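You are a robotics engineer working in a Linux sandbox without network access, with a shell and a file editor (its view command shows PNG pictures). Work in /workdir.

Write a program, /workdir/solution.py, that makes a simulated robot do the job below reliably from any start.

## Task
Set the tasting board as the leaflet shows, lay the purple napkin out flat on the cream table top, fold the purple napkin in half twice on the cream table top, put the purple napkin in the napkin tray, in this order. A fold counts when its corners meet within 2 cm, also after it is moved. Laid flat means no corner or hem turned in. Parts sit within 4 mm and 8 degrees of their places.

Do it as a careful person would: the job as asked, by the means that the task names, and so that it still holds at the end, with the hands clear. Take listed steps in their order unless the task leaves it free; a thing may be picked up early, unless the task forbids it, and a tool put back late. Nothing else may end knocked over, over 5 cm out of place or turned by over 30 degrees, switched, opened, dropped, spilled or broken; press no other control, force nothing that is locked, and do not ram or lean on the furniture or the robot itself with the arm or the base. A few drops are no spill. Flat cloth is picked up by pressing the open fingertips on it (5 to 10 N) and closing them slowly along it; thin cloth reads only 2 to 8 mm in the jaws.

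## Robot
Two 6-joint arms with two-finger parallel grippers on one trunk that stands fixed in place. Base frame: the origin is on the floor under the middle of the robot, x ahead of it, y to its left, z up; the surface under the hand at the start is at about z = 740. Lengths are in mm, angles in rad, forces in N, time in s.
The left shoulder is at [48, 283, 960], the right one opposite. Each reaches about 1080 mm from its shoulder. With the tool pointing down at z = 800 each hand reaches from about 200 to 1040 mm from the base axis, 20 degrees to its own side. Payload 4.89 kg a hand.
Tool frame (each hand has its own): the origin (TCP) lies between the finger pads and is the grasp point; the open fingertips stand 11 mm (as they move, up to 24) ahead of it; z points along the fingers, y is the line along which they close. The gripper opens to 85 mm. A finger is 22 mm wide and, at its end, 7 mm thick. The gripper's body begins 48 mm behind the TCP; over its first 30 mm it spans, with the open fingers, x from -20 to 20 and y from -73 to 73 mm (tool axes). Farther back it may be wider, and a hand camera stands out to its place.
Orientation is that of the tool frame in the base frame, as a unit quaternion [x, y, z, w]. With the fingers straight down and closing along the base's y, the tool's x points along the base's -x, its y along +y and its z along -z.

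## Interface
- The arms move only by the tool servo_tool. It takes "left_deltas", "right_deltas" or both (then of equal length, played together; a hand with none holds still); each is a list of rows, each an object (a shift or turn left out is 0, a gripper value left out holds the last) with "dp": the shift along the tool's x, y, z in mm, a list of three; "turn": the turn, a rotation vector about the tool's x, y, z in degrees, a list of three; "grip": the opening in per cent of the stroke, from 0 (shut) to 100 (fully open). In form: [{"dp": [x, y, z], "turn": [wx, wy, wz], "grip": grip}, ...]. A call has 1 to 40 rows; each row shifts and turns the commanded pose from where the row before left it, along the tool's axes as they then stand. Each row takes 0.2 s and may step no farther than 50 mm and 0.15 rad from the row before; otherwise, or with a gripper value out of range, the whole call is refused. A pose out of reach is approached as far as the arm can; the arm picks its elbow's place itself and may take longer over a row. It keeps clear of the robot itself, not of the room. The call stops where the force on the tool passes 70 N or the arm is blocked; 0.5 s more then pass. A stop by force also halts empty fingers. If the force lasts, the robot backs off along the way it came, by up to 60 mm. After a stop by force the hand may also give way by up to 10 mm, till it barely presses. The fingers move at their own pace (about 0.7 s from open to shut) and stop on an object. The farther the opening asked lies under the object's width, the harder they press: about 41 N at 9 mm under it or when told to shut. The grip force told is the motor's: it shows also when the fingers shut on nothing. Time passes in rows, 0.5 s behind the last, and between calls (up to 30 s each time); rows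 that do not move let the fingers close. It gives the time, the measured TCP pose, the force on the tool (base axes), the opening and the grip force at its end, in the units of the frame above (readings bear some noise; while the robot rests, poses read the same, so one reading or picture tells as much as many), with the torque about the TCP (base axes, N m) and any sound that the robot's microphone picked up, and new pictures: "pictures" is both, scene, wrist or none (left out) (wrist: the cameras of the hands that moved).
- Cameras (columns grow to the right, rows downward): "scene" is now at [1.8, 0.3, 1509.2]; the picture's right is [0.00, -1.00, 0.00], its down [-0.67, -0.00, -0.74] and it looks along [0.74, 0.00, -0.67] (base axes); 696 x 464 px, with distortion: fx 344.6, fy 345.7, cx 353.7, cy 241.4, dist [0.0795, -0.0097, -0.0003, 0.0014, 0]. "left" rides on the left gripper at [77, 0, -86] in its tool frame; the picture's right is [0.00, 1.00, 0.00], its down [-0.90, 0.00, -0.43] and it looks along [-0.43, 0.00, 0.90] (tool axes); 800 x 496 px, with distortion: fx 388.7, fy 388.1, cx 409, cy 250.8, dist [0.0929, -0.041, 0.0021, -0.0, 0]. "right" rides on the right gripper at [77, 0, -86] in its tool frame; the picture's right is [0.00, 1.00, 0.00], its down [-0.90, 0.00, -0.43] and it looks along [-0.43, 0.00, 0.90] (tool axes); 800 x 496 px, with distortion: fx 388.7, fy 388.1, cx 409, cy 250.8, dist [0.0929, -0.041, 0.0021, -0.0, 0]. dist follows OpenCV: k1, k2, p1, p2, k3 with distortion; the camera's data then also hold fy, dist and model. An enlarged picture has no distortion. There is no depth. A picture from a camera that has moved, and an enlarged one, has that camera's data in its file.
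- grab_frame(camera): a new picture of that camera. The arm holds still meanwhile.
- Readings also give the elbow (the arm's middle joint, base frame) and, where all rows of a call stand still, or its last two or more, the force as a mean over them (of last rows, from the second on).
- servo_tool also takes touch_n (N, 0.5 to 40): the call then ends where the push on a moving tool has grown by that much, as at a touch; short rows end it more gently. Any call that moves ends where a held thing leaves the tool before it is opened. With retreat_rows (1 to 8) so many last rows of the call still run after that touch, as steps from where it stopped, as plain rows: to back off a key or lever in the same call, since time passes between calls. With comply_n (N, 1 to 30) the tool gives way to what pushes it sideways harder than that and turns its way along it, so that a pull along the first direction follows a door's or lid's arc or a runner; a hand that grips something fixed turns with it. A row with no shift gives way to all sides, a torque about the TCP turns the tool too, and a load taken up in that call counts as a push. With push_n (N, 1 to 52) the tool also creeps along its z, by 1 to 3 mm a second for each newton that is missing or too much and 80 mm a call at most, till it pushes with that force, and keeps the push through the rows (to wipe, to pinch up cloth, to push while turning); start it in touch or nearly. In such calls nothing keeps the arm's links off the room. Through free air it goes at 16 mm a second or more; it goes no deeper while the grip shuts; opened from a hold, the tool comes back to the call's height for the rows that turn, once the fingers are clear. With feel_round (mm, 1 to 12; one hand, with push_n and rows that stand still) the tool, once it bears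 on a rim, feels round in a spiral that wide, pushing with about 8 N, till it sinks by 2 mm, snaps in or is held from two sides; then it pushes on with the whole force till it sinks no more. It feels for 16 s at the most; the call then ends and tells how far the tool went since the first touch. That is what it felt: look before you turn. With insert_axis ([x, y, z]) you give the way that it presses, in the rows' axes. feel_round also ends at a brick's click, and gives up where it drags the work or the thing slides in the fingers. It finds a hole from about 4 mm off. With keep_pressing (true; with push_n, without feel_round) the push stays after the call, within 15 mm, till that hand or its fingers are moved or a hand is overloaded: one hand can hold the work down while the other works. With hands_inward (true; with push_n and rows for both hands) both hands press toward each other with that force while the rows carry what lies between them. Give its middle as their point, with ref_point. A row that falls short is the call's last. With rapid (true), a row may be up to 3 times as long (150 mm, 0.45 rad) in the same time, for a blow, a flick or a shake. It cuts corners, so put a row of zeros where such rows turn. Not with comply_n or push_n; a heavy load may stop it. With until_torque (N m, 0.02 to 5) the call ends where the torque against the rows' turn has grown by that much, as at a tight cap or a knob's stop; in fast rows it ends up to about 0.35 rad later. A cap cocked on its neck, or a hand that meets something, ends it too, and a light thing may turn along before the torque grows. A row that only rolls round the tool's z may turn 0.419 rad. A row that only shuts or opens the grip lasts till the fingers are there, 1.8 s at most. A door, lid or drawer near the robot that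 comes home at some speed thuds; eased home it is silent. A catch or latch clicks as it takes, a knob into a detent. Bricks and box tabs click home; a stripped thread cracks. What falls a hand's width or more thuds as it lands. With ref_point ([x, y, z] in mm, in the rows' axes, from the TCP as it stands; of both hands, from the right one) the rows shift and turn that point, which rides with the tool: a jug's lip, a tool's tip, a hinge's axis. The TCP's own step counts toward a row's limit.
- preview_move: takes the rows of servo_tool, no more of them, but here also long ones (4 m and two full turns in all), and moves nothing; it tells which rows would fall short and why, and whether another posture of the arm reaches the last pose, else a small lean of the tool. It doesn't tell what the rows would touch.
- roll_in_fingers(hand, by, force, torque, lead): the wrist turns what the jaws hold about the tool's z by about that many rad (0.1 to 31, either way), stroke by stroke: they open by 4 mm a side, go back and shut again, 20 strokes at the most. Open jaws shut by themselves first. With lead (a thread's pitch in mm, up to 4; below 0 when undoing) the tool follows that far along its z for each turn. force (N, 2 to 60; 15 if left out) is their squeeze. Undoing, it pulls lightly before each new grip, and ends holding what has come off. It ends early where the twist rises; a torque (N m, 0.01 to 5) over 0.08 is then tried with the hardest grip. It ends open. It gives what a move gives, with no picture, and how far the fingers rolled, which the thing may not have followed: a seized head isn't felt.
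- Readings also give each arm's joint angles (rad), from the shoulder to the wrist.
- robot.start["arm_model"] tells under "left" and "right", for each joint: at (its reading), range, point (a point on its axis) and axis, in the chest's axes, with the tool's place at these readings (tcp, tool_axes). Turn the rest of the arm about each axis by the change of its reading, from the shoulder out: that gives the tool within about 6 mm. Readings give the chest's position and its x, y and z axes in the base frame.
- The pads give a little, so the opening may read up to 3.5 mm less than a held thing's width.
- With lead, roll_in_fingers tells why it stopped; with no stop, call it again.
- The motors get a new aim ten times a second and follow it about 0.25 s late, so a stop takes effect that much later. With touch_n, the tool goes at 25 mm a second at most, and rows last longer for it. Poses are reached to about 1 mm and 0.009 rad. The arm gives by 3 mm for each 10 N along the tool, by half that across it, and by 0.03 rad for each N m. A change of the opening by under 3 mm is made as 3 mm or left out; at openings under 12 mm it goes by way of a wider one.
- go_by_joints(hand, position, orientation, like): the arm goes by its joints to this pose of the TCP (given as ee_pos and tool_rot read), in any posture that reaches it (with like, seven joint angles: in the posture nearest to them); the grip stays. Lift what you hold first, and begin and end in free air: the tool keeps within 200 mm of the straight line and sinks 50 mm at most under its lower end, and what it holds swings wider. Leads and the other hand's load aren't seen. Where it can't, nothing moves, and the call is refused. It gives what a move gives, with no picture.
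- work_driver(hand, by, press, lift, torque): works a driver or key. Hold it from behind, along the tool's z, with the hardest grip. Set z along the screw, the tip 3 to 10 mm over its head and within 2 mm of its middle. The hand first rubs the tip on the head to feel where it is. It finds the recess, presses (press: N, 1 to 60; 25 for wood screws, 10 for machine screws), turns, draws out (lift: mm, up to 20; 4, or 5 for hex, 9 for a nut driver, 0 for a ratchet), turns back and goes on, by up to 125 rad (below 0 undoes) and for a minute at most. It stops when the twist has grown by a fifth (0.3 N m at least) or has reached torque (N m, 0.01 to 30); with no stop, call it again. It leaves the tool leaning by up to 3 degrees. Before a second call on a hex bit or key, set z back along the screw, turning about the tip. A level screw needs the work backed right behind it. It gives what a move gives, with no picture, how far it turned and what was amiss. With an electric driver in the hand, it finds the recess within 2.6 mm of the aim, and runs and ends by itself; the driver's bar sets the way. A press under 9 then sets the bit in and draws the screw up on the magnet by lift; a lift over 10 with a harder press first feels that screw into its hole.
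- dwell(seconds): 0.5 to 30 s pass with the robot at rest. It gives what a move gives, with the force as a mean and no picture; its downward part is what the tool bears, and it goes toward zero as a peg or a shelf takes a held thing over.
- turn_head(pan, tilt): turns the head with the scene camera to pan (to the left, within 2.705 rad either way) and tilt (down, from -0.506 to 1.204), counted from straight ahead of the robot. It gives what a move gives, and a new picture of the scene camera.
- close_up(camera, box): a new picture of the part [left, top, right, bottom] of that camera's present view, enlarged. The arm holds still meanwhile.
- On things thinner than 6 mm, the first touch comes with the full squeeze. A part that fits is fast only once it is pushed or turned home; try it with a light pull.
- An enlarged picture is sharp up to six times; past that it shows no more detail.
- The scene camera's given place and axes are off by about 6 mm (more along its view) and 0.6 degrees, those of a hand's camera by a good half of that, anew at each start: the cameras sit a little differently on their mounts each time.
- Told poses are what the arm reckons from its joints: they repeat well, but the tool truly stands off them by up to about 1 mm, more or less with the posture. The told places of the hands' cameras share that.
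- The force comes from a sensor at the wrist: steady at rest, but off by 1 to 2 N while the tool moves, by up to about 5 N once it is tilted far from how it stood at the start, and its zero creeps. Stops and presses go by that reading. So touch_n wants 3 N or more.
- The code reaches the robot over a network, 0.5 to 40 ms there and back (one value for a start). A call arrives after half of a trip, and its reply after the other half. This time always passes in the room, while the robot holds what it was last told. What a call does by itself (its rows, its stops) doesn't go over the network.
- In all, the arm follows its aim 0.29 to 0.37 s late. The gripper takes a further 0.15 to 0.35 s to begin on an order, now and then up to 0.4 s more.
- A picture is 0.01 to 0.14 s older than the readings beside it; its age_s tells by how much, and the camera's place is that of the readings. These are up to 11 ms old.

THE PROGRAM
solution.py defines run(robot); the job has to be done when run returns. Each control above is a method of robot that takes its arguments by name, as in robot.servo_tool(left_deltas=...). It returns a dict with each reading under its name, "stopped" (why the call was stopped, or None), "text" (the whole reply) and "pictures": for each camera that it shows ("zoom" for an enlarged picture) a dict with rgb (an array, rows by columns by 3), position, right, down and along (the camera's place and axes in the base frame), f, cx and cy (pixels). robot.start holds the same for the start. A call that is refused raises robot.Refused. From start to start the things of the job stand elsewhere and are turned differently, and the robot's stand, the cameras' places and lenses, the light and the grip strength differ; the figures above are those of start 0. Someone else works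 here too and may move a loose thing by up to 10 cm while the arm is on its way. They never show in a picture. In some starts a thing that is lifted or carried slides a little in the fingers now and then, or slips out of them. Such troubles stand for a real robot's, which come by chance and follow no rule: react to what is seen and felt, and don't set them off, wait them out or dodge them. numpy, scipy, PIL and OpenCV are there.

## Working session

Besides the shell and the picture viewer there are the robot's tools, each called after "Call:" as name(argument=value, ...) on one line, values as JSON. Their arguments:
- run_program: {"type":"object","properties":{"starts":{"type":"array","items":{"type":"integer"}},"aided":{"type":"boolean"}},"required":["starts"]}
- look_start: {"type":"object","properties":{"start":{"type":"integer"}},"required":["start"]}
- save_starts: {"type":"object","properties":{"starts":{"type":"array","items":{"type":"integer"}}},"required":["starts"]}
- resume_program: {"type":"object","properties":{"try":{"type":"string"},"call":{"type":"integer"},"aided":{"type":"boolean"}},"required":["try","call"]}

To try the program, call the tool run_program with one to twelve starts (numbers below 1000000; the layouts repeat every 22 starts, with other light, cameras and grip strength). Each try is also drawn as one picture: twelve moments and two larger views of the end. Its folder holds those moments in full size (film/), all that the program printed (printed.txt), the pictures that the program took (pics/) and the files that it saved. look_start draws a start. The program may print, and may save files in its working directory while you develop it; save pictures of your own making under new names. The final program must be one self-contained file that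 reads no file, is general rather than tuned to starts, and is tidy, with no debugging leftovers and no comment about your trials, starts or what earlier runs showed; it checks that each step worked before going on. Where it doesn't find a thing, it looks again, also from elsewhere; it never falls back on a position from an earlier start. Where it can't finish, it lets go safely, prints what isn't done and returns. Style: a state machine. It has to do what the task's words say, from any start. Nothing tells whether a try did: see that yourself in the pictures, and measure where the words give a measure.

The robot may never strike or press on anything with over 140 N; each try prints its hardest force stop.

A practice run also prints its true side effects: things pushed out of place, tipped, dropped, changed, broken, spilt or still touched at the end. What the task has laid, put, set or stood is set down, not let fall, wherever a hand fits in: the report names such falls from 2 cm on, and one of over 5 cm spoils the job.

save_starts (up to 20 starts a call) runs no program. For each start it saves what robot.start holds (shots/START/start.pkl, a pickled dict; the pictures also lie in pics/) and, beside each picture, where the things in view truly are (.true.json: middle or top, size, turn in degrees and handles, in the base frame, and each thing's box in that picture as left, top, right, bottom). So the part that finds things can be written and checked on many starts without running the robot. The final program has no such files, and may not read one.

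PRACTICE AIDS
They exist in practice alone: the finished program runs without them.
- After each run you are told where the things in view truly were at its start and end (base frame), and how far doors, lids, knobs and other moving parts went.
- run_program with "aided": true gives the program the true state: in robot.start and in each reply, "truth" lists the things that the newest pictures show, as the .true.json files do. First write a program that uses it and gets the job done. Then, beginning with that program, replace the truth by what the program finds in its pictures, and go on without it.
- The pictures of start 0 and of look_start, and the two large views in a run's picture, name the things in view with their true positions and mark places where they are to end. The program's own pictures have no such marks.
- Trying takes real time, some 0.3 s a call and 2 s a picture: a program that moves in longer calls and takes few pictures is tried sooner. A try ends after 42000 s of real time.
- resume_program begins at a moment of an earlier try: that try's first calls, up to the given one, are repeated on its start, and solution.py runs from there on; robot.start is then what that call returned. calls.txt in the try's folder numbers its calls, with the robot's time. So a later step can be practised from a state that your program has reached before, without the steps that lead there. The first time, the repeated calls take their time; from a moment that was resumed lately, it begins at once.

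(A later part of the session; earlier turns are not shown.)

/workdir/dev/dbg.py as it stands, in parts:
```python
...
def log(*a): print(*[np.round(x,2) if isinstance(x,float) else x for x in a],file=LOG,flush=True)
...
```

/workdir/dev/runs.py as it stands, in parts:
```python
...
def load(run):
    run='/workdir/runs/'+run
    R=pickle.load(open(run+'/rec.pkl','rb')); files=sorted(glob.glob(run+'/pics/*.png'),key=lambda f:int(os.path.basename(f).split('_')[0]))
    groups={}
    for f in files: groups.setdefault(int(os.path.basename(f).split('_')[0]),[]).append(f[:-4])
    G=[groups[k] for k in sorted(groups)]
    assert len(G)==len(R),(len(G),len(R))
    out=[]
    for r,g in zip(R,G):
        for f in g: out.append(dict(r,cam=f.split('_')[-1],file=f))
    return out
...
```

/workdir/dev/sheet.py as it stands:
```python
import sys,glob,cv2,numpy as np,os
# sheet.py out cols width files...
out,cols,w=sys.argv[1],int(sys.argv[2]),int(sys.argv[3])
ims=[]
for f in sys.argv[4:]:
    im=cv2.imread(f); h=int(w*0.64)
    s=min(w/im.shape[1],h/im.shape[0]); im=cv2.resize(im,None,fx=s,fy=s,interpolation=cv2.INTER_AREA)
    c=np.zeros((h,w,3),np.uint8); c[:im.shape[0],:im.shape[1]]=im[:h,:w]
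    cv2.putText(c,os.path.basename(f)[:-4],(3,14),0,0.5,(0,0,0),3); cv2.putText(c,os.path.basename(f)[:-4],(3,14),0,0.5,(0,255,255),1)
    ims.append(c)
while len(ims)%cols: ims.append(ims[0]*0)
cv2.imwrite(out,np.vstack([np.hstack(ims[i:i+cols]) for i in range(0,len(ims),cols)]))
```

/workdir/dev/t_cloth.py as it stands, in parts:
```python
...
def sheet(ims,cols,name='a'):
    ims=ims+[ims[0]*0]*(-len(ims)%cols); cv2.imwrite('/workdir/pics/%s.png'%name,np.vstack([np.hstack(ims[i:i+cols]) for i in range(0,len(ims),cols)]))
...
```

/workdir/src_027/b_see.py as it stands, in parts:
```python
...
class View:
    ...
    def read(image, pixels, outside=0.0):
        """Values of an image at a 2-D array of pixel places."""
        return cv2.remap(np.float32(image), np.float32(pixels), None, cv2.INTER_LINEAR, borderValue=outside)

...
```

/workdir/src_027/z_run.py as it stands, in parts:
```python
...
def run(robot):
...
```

View /tmp/s1.png

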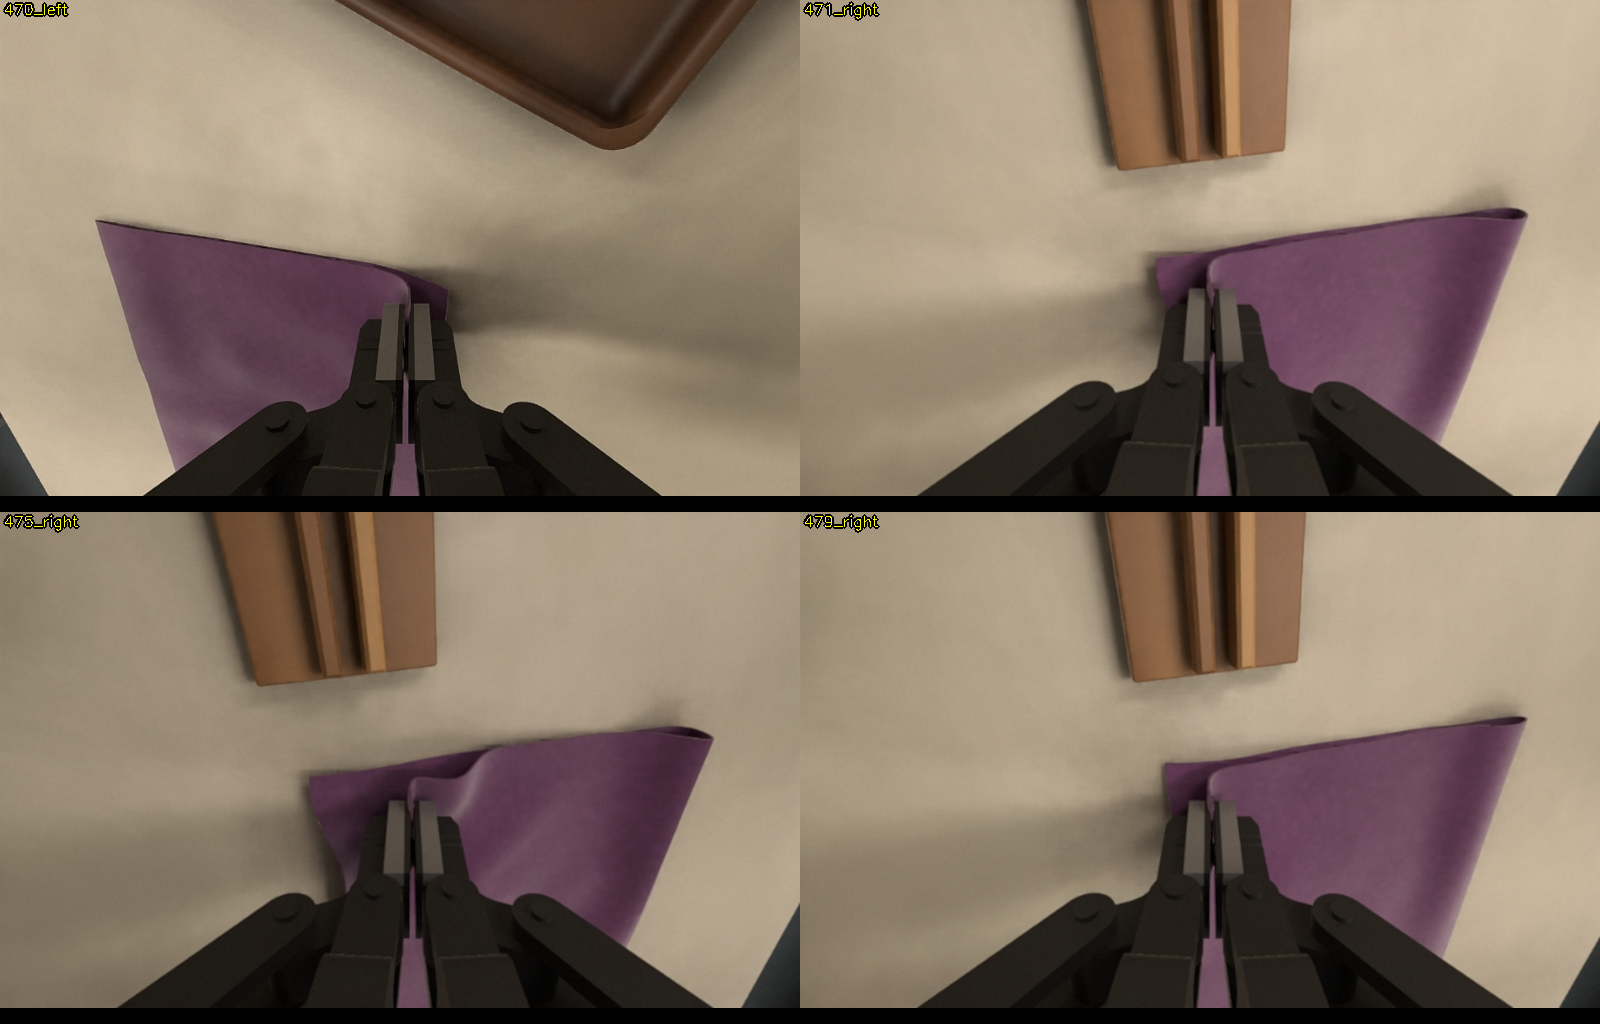

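```bash
cd /workdir; P=runs/028_start301/pics; Q=runs/028_start314/pics; ls $P | grep png | tail -9 | tr '\n' ' '; ls $Q | grep png | tail -9 | tr '\n' ' '; python3 - <<'EOF'
import cv2,numpy as np
def crop(f,box,s):
    im=cv2.imread(f); x0,y0,x1,y1=box; return cv2.resize(im[y0:y1,x0:x1],None,fx=s,fy=s,interpolation=cv2.INTER_CUBIC)
P='/workdir/runs/028_start301/pics/';Q='/workdir/runs/028_start314/pics/'
import os
EOF
python3 dev/sheet.py /tmp/s1.png 3 640 $P/640_scene.png $P/643_left.png $P/645_scene.png $Q/626_scene.png $Q/629_left.png $Q/631_scene.png
cat > dev/final.py <<'EOF'
import sys,re,glob,numpy as np,itertools
for f in sorted(sum([glob.glob('/workdir/runs/%s_*/log.txt'%r) for r in sys.argv[1:]],[])):
    N=re.findall(r'NAP (.+?) (\[\[.*\]\]) (\S+) (\S+)',open(f).read())
    if not N: continue
    out=[]
    for n in N[-5:]:
        c=np.array(eval(n[1])); out.append('%s %d/%d'%(n[0][:5],max(np.linalg.norm(a-b) for a,b in itertools.combinations(c,2)),max(np.linalg.norm((a-b)[:2]) for a,b in itertools.combinations(c,2))))
    print(f.split('/')[-2].ljust(13),' | '.join(out),N[-1][1].replace(' ',''))
EOF
python3 dev/final.py 026 027 028
```

```text
623_left.png 632_left.png 640_scene.png 643_left.png 645_scene.png 649_left.png 650_left.png 653_right.png 661_right.png 609_left.png 617_left.png 626_scene.png 629_left.png 631_scene.png 635_left.png 636_left.png 639_right.png 647_right.png 026_start0    over 34/22 | look 9/9 | look 8/8 | in tr 27/27 | look 28/28 [[795,308,746],[784,282,749],[791,281,749],[787,284,746]]
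026_start168  over 35/21 | look 9/9 | look 10/10 | in tr 15/15 | look 15/15 [[962,349,746],[947,347,747],[952,354,746],[957,355,748]]
026_start191  scoop 406/406 | lay 399/399 | look 406/406 | scoop 408/408 | lay 402/401 [[856,142,770],[856,-144,769],[585,-154,741],[584,140,744]]
026_start27   over 33/20 | look 13/11 | look 12/11 | in tr 7/5 | look 7/5 [[848,433,749],[851,430,746],[847,434,746],[851,431,752]]
026_start271  over 34/16 | look 15/15 | look 15/15 | in tr 26/26 | look 26/26 [[834,431,746],[826,428,746],[846,445,749],[843,448,746]]
026_start30   over 33/29 | look 18/17 | look 18/17 | in tr 24/24 | look 24/24 [[987,438,746],[971,445,756],[974,421,751],[977,427,746]]
026_start33   over 30/18 | look 7/6 | look 8/7 | in tr 20/19 | look 20/19 [[919,321,747],[929,338,753],[923,334,754],[920,324,746]]
026_start34   over 33/22 | look 12/11 | look 12/11 | in tr 22/22 | look 22/22 [[964,363,746],[966,349,746],[953,357,746],[949,363,749]]
026_start35   look 134/134 | look 134/134 | look 134/134 | look 134/134 | look 134/134 [[878,217,746],[813,230,746],[938,280,746],[932,282,751]]
026_start38   over 38/28 | look 14/14 | look 14/14 | in tr 10/10 | look 9/9 [[947,339,747],[941,346,750],[942,337,751],[947,344,746]]
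026_start39   over 29/18 | look 12/12 | look 12/12 | in tr 19/19 | look 18/18 [[832,429,746],[828,411,747],[829,419,746],[829,426,747]]
026_start40   over 30/15 | look 10/9 | look 9/8 | in tr 11/11 | look 11/11 [[789,325,750],[791,314,746],[789,315,746],[789,322,749]]
027_start0    look 16/16 | look 17/15 | scoop 16/13 | in tr 17/13 | look 16/12 [[651,320,758],[655,326,745],[651,322,746],[660,329,747]]
027_start142  look 11/9 | look 16/6 | scoop 13/8 | in tr 17/13 | look 11/10 [[723,523,746],[729,523,754],[719,523,748],[724,523,747]]
027_start191  look 21/21 | look 21/21 | scoop 24/24 | in tr 22/21 | look 20/20 [[828,264,755],[821,281,746],[824,261,746],[824,265,755]]
027_start24   look 13/13 | look 13/12 | scoop 13/12 | in tr 17/10 | look 13/12 [[815,538,746],[818,542,757],[812,546,751],[820,537,746]]
027_start271  look 10/10 | look 9/9 | scoop 17/11 | in tr 37/20 | look 12/12 [[820,238,746],[828,247,746],[827,240,748],[821,240,747]]
027_start30   look 13/13 | look 13/13 | scoop 15/11 | in tr 20/15 | look 17/12 [[780,457,746],[787,467,758],[779,461,755],[785,464,747]]
027_start31   look 12/12 | look 11/11 | scoop 11/11 | in tr 9/8 | look 9/9 [[798,255,747],[807,259,747],[805,254,746],[803,252,749]]
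027_start35   look 22/22 | look 19/19 | scoop 22/18 | in tr 27/14 | look 23/23 [[741,223,750],[763,230,745],[744,223,746],[743,225,749]]
027_start41   look 6/5 | look 10/4 | scoop 14/5 | in tr 8/8 | look 8/7 [[646,370,746],[651,373,749],[646,371,748],[646,367,746]]
027_start47   look 11/11 | look 12/11 | scoop 12/12 | in tr 13/12 | look 14/14 [[748,289,748],[757,287,747],[752,287,746],[760,281,749]]
027_start70   look 13/13 | look 13/13 | scoop 14/13 | in tr 13/9 | look 11/11 [[776,149,748],[781,159,747],[780,156,746],[780,150,752]]
027_start94   look 8/8 | look 10/10 | scoop 11/10 | in tr 20/12 | look 10/10 [[702,185,747],[703,195,746],[705,192,746],[700,189,746]]
028_start0    look 5/5 | look 7/6 | scoop 10/5 | in tr 15/9 | look 5/5 [[687,457,747],[687,459,748],[690,461,749],[689,457,746]]
028_start30   look 12/7 | look 12/4 | scoop 13/6 | in tr 13/10 | look 11/6 [[781,463,746],[784,465,756],[780,466,749],[779,461,746]]
028_start300  look 17/17 | look 17/17 | scoop 17/16 | in tr 17/15 | look 16/16 [[768,318,751],[772,330,746],[765,315,746],[768,323,748]]
028_start301  look 13/12 | look 10/10 | scoop 11/10 | in tr 81/81 | look 84/84 [[827,266,752],[878,329,746],[826,263,746],[830,264,747]]
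028_start303  look 8/8 | look 9/9 | scoop 11/9 | in tr 13/7 | look 7/7 [[703,264,748],[706,271,746],[703,268,747],[702,267,748]]
028_start305  look 7/7 | look 8/7 | scoop 10/7 | in tr 21/13 | look 12/12 [[644,374,746],[645,372,747],[640,369,747],[648,378,747]]
028_start311  look 6/6 | look 8/6 | scoop 6/6 | in tr 11/10 | look 8/8 [[749,288,747],[755,288,747],[752,289,746],[755,282,749]]
028_start314  look 13/12 | look 17/12 | scoop 20/10 | in tr 76/74 | look 78/78 [[708,197,749],[755,247,746],[705,187,746],[710,190,750]]
028_start316  look 7/5 | look 7/5 | scoop 6/5 | in tr 10/5 | look 5/5 [[778,460,750],[782,457,748],[781,462,746],[779,460,751]]
028_start319  look 19/15 | look 19/17 | scoop 20/17 | in tr 21/20 | look 19/18 [[895,527,746],[898,512,756],[895,530,749],[894,526,747]]
028_start35   look 5/5 | look 5/5 | scoop 10/5 | in tr 18/9 | look 8/7 [[745,223,748],[750,223,747],[746,219,750],[744,218,749]]
```

View /tmp/s1.png

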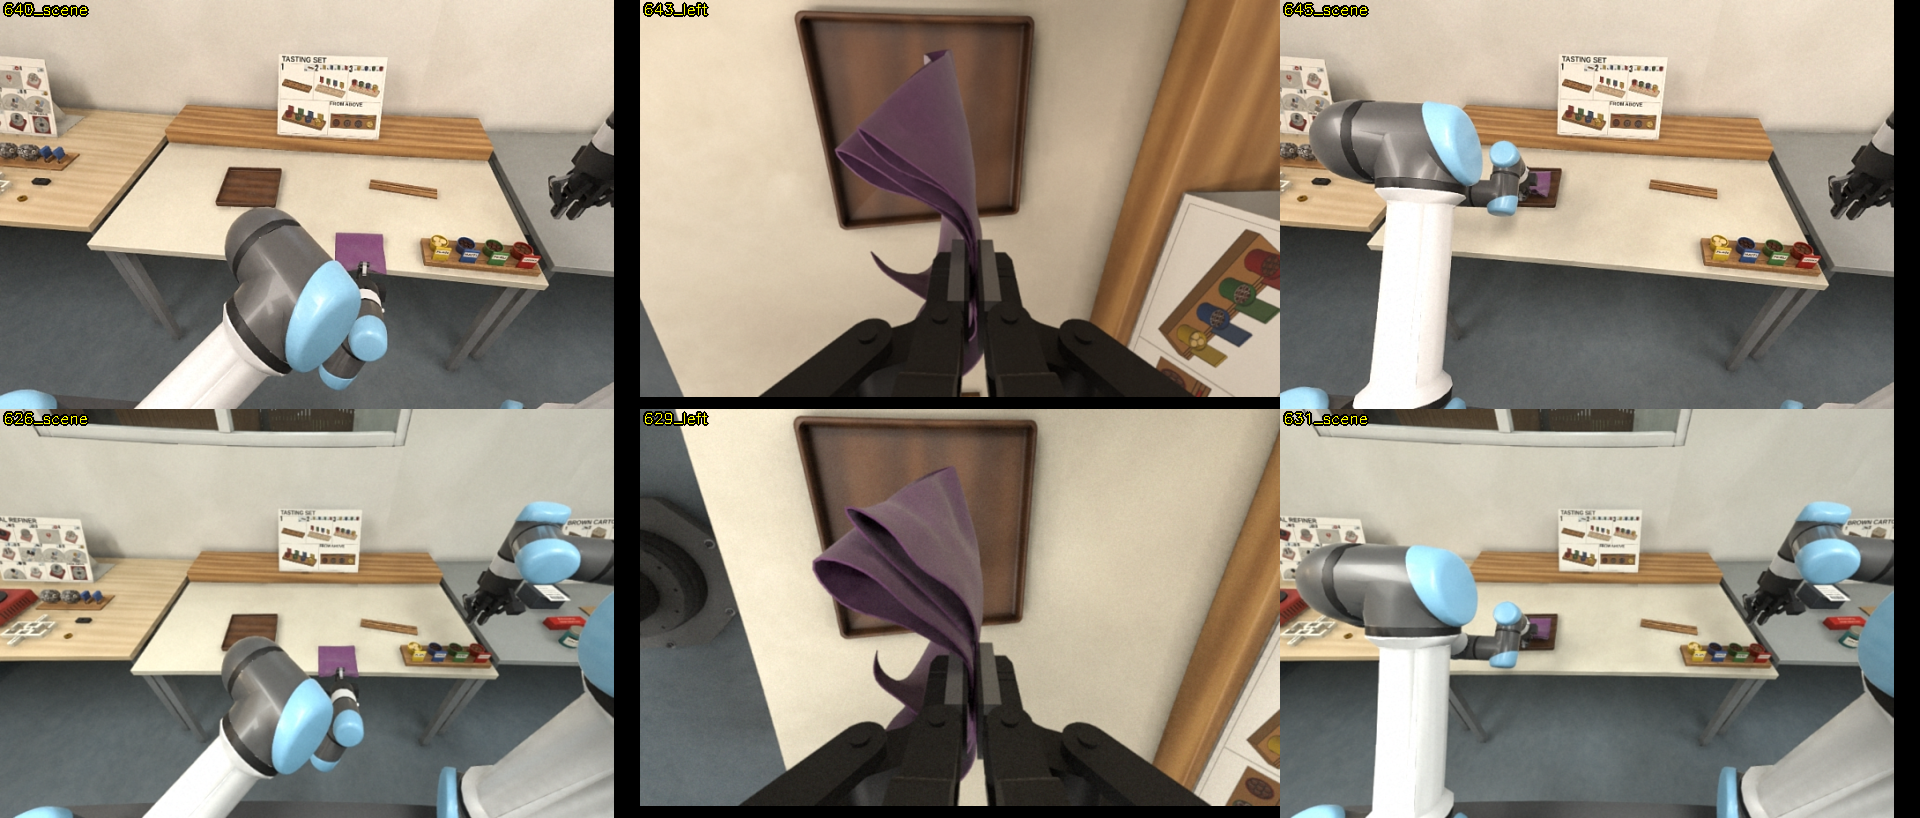

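```bash
cd /workdir; python3 - <<'EOF'
import glob,os,re,subprocess
fs=[]
for d in sorted(glob.glob('runs/028_*'))+sorted(glob.glob('runs/027_*')):
    P=sorted(glob.glob(d+'/pics/*.png'),key=lambda f:int(os.path.basename(f).split('_')[0]))
    sc=[i for i,f in enumerate(P) if 'scene' in f]
    if 'in tray' not in open(d+'/log.txt').read(): continue
    f=P[sc[-1]-1]; t='/tmp/h_%s.png'%d.split('/')[-1].replace('start',''); os.system('cp %s %s'%(f,t)); fs.append(t)
subprocess.run(['python3','dev/sheet.py','/tmp/s1.png','5','400']+fs)
EOF
```

```text
(no output)
```

View /tmp/s1.png

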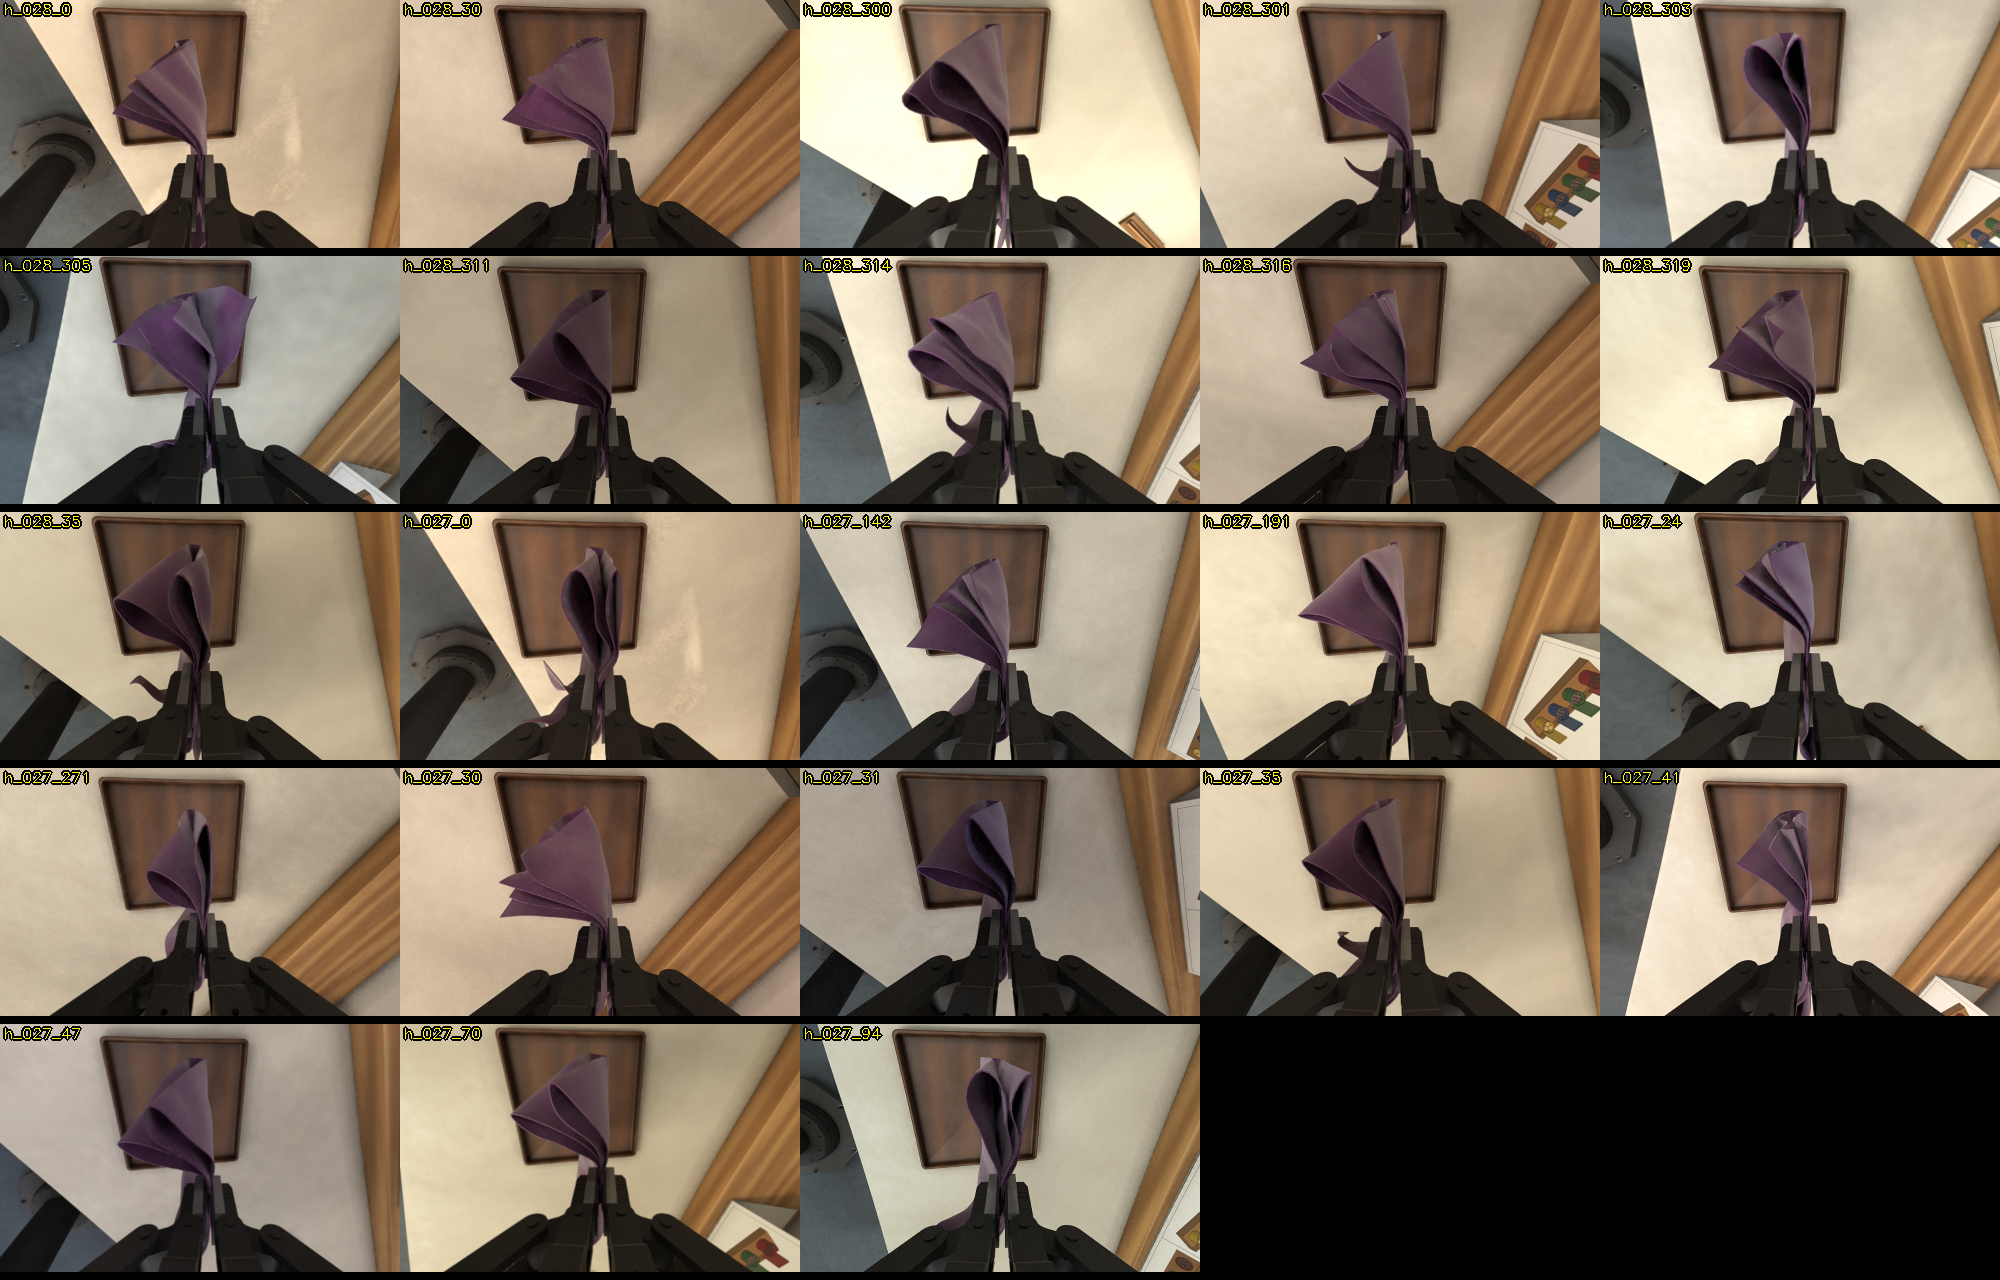

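```bash
cd /workdir; sed -n 1,60p runs/028_start191/log.txt | cut -c1-200; ls runs/028_start191/pics | grep png | head -16 | tr '\n' ' '; sed -n 288,342p src/f_job.py
```

```text
VAR 13
STATE survey
 #1 t2.3 w4 r[560.4, -469.7, 1024.2] F[-0.1, 0.4, -0.1] w85.3 g0 
 #2 t4.7 w8 l[660.3, 470.6, 1053.2] F[-0.3, -0.4, 0.5] w85.3 g0 
 #3 t5.5 w12 l[660.2, 470.3, 1053.3] F[-0.3, -0.4, 0.3] w85.3 g0 pictures 
 #4 t7.3 w16 l[780.2, 399.7, 1054.7] F[-0.8, 0.3, 0.5] w85.3 g0 
 #5 t8.1 w19 l[780.2, 399.5, 1054.8] F[-0.8, 0.1, 0.4] w85.3 g0 pictures 
 #6 t10.5 w25 l[799.8, 170.2, 1053.9] F[-0.2, -0.3, 0.5] w85.3 g0 
 #7 t11.3 w29 l[799.8, 170.4, 1053.9] F[-0.3, -0.3, 0.6] w85.3 g0 pictures 
 #8 t13.2 w32 l[669.9, 89.9, 1054.4] F[-0.2, 0.2, 0.8] w85.3 g0 
 #9 t14.0 w35 l[670.1, 90.1, 1054.2] F[-0.3, -0.5, 0.2] w85.3 g0 pictures 
mount left [ 0.2  1.8 -4.2]
 #10 t17.3 w45 l[559.9, 469.9, 1023.3] F[-0.5, -0.6, 0.2] w85.3 g0 
 #11 t18.9 w49 r[660.2, -469.9, 1053.7] F[-0.7, 0.1, -0.3] w85.3 g0 
 #12 t19.7 w52 r[660.0, -470.0, 1053.8] F[-0.3, 0.2, -0.1] w85.3 g0 pictures 
 #13 t21.7 w56 r[779.9, -399.4, 1053.8] F[-0.4, -0.1, 0.2] w85.3 g0 
 #14 t22.5 w59 r[779.9, -399.4, 1053.7] F[-0.5, -0.2, 0.3] w85.3 g0 pictures 
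 #15 t24.9 w64 r[798.4, -169.9, 1054.4] F[0.0, 0.4, -0.3] w85.3 g0 
 #16 t25.7 w67 r[798.4, -170.2, 1054.4] F[0.1, 0.0, -0.1] w85.3 g0 pictures 
 #17 t27.6 w70 r[670.0, -90.0, 1054.0] F[0.2, -0.3, 0.0] w85.3 g0 
 #18 t28.4 w74 r[670.2, -90.1, 1053.9] F[0.1, -0.3, -0.3] w85.3 g0 pictures 
mount right [-1.  -0.   5.8]
trayscore 1.4099402
boardscore 1.1832341
board Fit(pose=array([1046. ,   37.1,   64.3]), support=np.float64(0.9078179696616102), count=np.int64(2571)) [1046.    37.1   64.3]
holder Fit(pose=array([ 879.9, -219.5,  -98.3]), support=np.float64(0.8496815286624204), count=np.int64(785))
signscore green 0.85
signscore blue 0.72
signscore yellow 0.76
signscore red 0.69
cupscore green 0.56231076
cup Fit(pose=array([808.7, -23.8,   0. ]), support=np.float64(0.9538461538461539), count=np.int64(195))
cupscore blue 0.5040002
cup Fit(pose=array([692.2, -33.1,   0. ]), support=np.float64(1.0), count=np.int64(158))
cupscore yellow 0.6712146
cup Fit(pose=array([ 623.2, -150.1,    0. ]), support=np.float64(0.9590163934426229), count=np.int64(122))
cupscore red 0.44683644
cup Fit(pose=array([ 754.1, -140. ,    0. ]), support=np.float64(0.9965277777777778), count=np.int64(288))
STATE read_leaflet
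 #19 t33.8 w85 r[559.9, -470.1, 1025.0] F[0.3, 0.1, -0.2] w85.3 g0 
 #20 grab_frame scene
 #21 close_up scene
 #22 close_up scene
margins (np.float64(0.4556636942814771), np.float64(0.283091004774092))
leaflet (['red', 'green', 'blue', 'yellow'], ['red', 'green', 'blue', 'yellow'])
STATE next_on_board
STATE clear_place
STATE fetch_board
carry None 84.0 [1046.    37.1   64.3] [ 642. -400.   90.]
STATE slide_board
slide (Hold(hand='right', web=-141.0, tilt=-38), array([1046. ,   37.1,   64.3]), array([1066. , -202.9,   84.3]))
 #23 t40.7 w108 r[956.7, -99.8, 893.4] F[-0.3, 0.2, 0.1] w85.3 g0 
 #24 t41.5 w112 r[956.7, -100.0, 893.8] F[-0.4, 0.1, -0.2] w85.3 g0 pictures 
board Fit(pose=array([1045.3,   37.1,   64.6,   -0.9]), support=np.float64(0.8785714285714286), count=np.int64(420)) [1044.7   37.2   64.6]
 #25 t43.4 w117 r[986.9, -90.7, 805.4] F[-1.4, 0.5, -1.0] w50.4 g0 
 #26 t44.2 w119 r[988.5, -92.1, 802.5] F[-1.9, 0.7, -1.1] w50.4 g0 
 #27 t45.8 w121 r[987.8, -92.1, 780.2] F[-1.4, 0.6, -0.7] w50.4 g0 touch_n 
 #28 t47.8 w130 r[987.7, -92.3, 780.0] F[-2.6, -1.1, -0.7] w16.9 g41 
 #29 t53.6 w154 r[1056.5, -342.1, 778.1] F[-1.6, 3.1, -0.6] w16.9 g42 
 #30 t55.0 w158 r[1056.3, -342.7, 777.8] F[-1.5, 0.8, -0.9] w50.4 g0 
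000_left.png 000_right.png 000_scene.png 003_left.png 006_left.png 009_left.png 011_left.png 015_right.png 017_right.png 020_right.png 023_right.png 026_scene.png 027_zoom.png 028_zoom.png 031_right.png 042_right.png             if gap(placed(rectangle(BOARD_SIZE), pose), scene.table, TABLE_SIZE).max() < -19:
                cups = [colour for colour, place in scene.cups.items() if gap(place, pose, BOARD_SIZE) < CUP_RADIUS + 24]
                room = min(clearance(raised(placed(traced(rectangle(BOARD_SIZE), 15), pose), TABLE), fixed), 35)
                options.append((100 * len(cups) - 20 * room + 0.5 * y + 0.1 * x + abs(yaw + 90), pose, cups))
        return min(options, key=lambda option: option[0])[1:]

    def clear_place(self):
        scene = self.scene
        place, cups = self.board_place()
        if not cups:
            return self.fetch_board
        self.count("make room for the board", 10)
        colour = cups[0]
        spot = scene.free_spots(scene.cups[colour], 66, scene.blocks(colour + " cup") + [Block(place, BOARD_SIZE, 0, BOARD_TOP)])[0]
        held = self.take_cup(colour)
        if held is None:
            return self.survey
        target = held.at(spot)
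        if not self.carry(target, CUP_HEIGHT - self.CUP_DIP, 45, colour + " cup"):
            return self.lost
        self.lower(target, 22)
        self.let_go(62, 35)
        scene.cups[colour] = spot
        return self.clear_place

    def take_board(self, hold):
        """Look at the board from close by and grip it; tells whether the hand holds it."""
        arms, scene, hand = self.arms, self.scene, hold.hand
        arms.park(other(hand))
        grip, = board_hands([scene.board], hold)
        above = hand_pose(grip.tip[:2] - [40, 0], grip.tip[2] + 110, grip.yaw)
        arms.travel({hand: within_reach(hand, above)}, grip=STROKE)
        if not scene.see_board(hand):
            return False
        grip, = board_hands([scene.board], hold)
        arms.move(hand, within_reach(hand, grip.at(z=FREE_HEIGHT)), grip.at(z=grip.tip[2] + 25), grip=WEBS[hold.web])
        arms.settle(hand, grip.at(z=grip.tip[2] + 25))
        if arms.move(hand, grip, touch_n=8):
            arms.grip(hand, 0)
            if arms.holds(hand, *((12, 23) if abs(hold.web) > 100 else (26, 42))):
                return True
        self.let_go(WEBS[hold.web], 25, hand)
        self.failed_holds.append((hold, scene.board))
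        return False

    def usable_holds(self):
        """The holds that have not failed where the board now lies, and those of them that can carry it."""
        failed = [hold for hold, board in self.failed_holds if length(board - self.scene.board) < 12]
        holds = [hold for hold in self.HOLDS if hold not in failed]
        return holds, [hold for hold in holds if hold.hand == "right" and hold.web == 0 and abs(hold.tilt) <= 30]

    def fetch_board(self):
        self.count("bring the board within reach", 14)
        scene = self.scene
        way = board_way(scene.board, self.board_place()[0])
```

```bash
cd /workdir; python3 - <<'EOF'
import pickle,numpy as np
R=pickle.load(open('runs/028_start191/rec.pkl','rb'))
seen=set()
for r in R[:16]:
    print(r['n'],r['cams'])
    for t in r.get('truth') or []:
        if t['name'] in('name sign',) or 'holder' in t['name'] or 'board' in t['name']:
            k=(t['name'],str(np.round(t.get('centre',[0]))))
            if k not in seen: seen.add(k); print('   ',t['name'],t.get('centre'),t.get('yaw'),t.get('tilt'))
EOF
cat src/c_find.py | sed -n 170,259p
```

```text
0 ['scene', 'right', 'left']
    tasting board [1045.0, 36.0, 751.0] 64.0 0
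    name sign [874.0, -248.0, 778.0] -98.0 0
    name sign [866.0, -307.0, 778.0] -98.0 0
    name sign [892.0, -129.0, 778.0] -98.0 0
    name sign [883.0, -189.0, 778.0] -98.0 0
    sign holder [879.0, -218.0, 748.0] -98.0 0
3 ['left']
5 ['left']
7 ['left']
9 ['left']
12 ['right']
14 ['right']
16 ['right']
18 ['right']
20 ['scene']
21 ['zoom']
22 ['zoom']
24 ['right']
33 ['right']
    tasting board [1063.0, -201.0, 751.0] 84.0 0
    name sign [873.0, -327.0, 778.0] -107.0 12
    name sign [866.0, -367.0, 778.0] -106.0 0
    name sign [923.0, -196.0, 778.0] -107.0 10
    name sign [893.0, -300.0, 784.0] -112.0 29
    sign holder [892.0, -282.0, 748.0] -107.0 0
35 ['right']
42 ['left']
    for spread in np.geomspace(7, 0.2, 30):
        parents = np.repeat(np.argsort(-covers(centres, turns)[0])[:30], 8)
        steps = spread * random.normal(size=(len(parents), 6)) * (np.arange(len(parents)) % 8 > 0)[:, None]
        steps[7::8, 4] += 30 * random.integers(1, 4, 30)
        centres, turns = centres[parents] + steps[:, :3], turns[parents] * Rotation.from_rotvec(3 * steps[:, 3:], degrees=True)
    met, whole = covers(centres, turns)
    best = met.argmax()
    log('stray',met[best]/whole[best],centres[best],turns[best].inv().as_matrix().round(2).tolist()) #DBG
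    return Sign(centres[best], turns[best].inv().as_matrix()) if met[best] > 0.3 * whole[best] else None


def way_to_slot(view, slot, foot):
    """The shift that takes a sign, whose foot hovers just over the board, over the slot beside it.

    Both are seen at their ends toward the camera: the slot by the seams that continue its sides.
    """
    frame = np.r_[slot[:2], nearest(slot[2], heading(view.origin - foot))]
    us, vs = np.arange(-4, 34, 0.1), np.arange(-16, 16, 0.1)
    patch = view.read(view.rgb, view.pixels(raised(placed(np.stack(np.meshgrid(us, vs, indexing="ij"), -1), frame), BOARD_TOP)))
    light = np.log(patch.mean(2) + 0.02)
    seams = gaussian_filter1d(light[us > 26].mean(0), 4, order=2)
    slot_v = vs[np.argmax(np.where(abs(vs) < 3.2, np.roll(seams, 35) + np.roll(seams, -35), -1))]
    steps = gaussian_filter1d(light[:, abs(vs - slot_v) < 2].mean(1), 3, order=1)
    slot_u = us[np.argmax(np.where(abs(us - SLOT_SIZE[0] / 2) < 5, steps, -1))]

    chroma = patch / patch.sum(2, keepdims=True)
    beside = abs(vs - local(foot, frame)[1])
    wood, paint = (np.median(chroma[rows][:, beside < 1.5], (0, 1)) for rows in (us > 31, us < -1))
    painted = np.clip((chroma - wood) @ unit(paint - wood) / length(paint - wood), 0, 1)
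    sign_u = us[0] + 0.1 * (painted[:, beside < 1.5].mean(1) > 0.5).sum()
    end = gaussian_filter1d(painted[abs(us - sign_u + 3.5) < 2.5].mean(0), 3, order=1)
    sign_v = vs[np.argmax(np.where(beside < 2.5, np.roll(end, 25) - np.roll(end, -25), -1))]
    log('slot',slot_u,slot_v,'sign',sign_u,sign_v-local(foot,frame)[1]) #DBG
    seen = view.pixels(raised(placed((sign_u, sign_v), frame), BOARD_TOP))
    return placed((slot_u - (SLOT_SIZE[0] - SIGN_SIZE[0]) / 2, slot_v), frame) - view.points(seen, foot[2])[0, :2]


def fit_cup(views, place, foot=TABLE, spans=(8, 4, 2, 1.5)):
    found = fit(views, [cup_rim(foot)], np.r_[place, 0], spans, (1, 1, 0, 0))
    log('cup',found) #DBG
    return found.pose[:2] if found.support > 0.3 and found.count > 10 else None


def find_cup(views, colour, table, taken=()):
    """Place of the cup of this colour, found by its rim; taken are the places of other cups."""
    chart = table_chart(views, colour, TABLE + CUP_HEIGHT, table, 0)
    for place in taken:
        chart[length(GRID - place) < 28] = 0
    radius = CELL * length(np.moveaxis(np.mgrid[-10:11, -10:11], 0, -1))
    rim, around = abs(radius - CUP_RADIUS + 2) < 3, abs(radius - CUP_RADIUS - 10) < 4
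    score = cv2.filter2D(chart, -1, np.float32(rim / rim.sum() - 0.5 * around / around.sum()))
    log('cupscore',colour,score.max()) #DBG
    return fit_cup(views, GRID.reshape(-1, 2)[score.argmax()]) if score.max() > 0.15 else None


# ------------------------------------------------------------------ reading the leaflet

def find_plan(view):
    """Corners (clockwise from top left) of the leaflet's drawing of the board from above."""
    paper = cv2.morphologyEx(np.uint8(view.mask("cream")), cv2.MORPH_CLOSE, np.ones((2, 2)))
    ink = cv2.morphologyEx(1 - paper, cv2.MORPH_OPEN, np.ones((5, 5)))
    plans = []
    for contour in cv2.findContours(ink, cv2.RETR_LIST, cv2.CHAIN_APPROX_NONE)[0]:
        x, y, width, height = cv2.boundingRect(contour)
        area, inner = cv2.contourArea(contour), np.s_[y:y + height, x:x + width]
        if (width > 40 and 2.3 < width / height < 6 and area > 0.85 * np.prod(cv2.minAreaRect(contour)[1])
                and view.mask("yellow")[inner].mean() > 0.01 and paper[inner].mean() < 0.35):
            points = contour[:, 0]
            plans.append((area, points[[np.argmax(points @ way) for way in ((-1, -1), (1, -1), (1, 1), (-1, 1))]]))
    return max(plans, key=lambda plan: plan[0])[1] if plans else None


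def read_plan(view, corners):
    """The colours of the signs and of the cups, in the order of SEATS."""
    tints = [view.saturation * part for part in np.moveaxis(along(view.hue), -1, 0)]
    inks = along(np.array([np.mean(HUES[colour][:2]) for colour in COLOURS]))
    bar = np.stack(np.meshgrid(np.arange(-16, 17, 2), np.arange(-1.5, 2)), -1).reshape(-1, 2)
    ring = np.vstack([circle(radius) for radius in (21.5, 22.5, 23.5)])

    def order(patch, line, way):
        to_picture = cv2.getPerspectiveTransform(np.float32(way * rectangle(BOARD_SIZE)[[1, 0, 3, 2]]), np.float32(corners))
        pixels = cv2.perspectiveTransform(np.float32([patch + (seat, line) for seat in SEATS]), to_picture)
        fits = np.stack([view.read(tint, pixels).mean(1) for tint in tints], 1) @ inks.T
        second, best = sorted((fits[range(len(SEATS)), choice].sum(), choice) for choice in permutations(range(len(SEATS))))[-2:]
        return best[0] - second[0], [COLOURS[i] for i in best[1]]

    way = max((1, -1), key=lambda way: order(bar, SLOT_LINE, way)[0])
    margins, orders = zip(order(bar, SLOT_LINE, way), order(ring, WELL_LINE, way))
    log("margins", margins) #DBG
    return orders if min(margins) > 0.1 else None
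```

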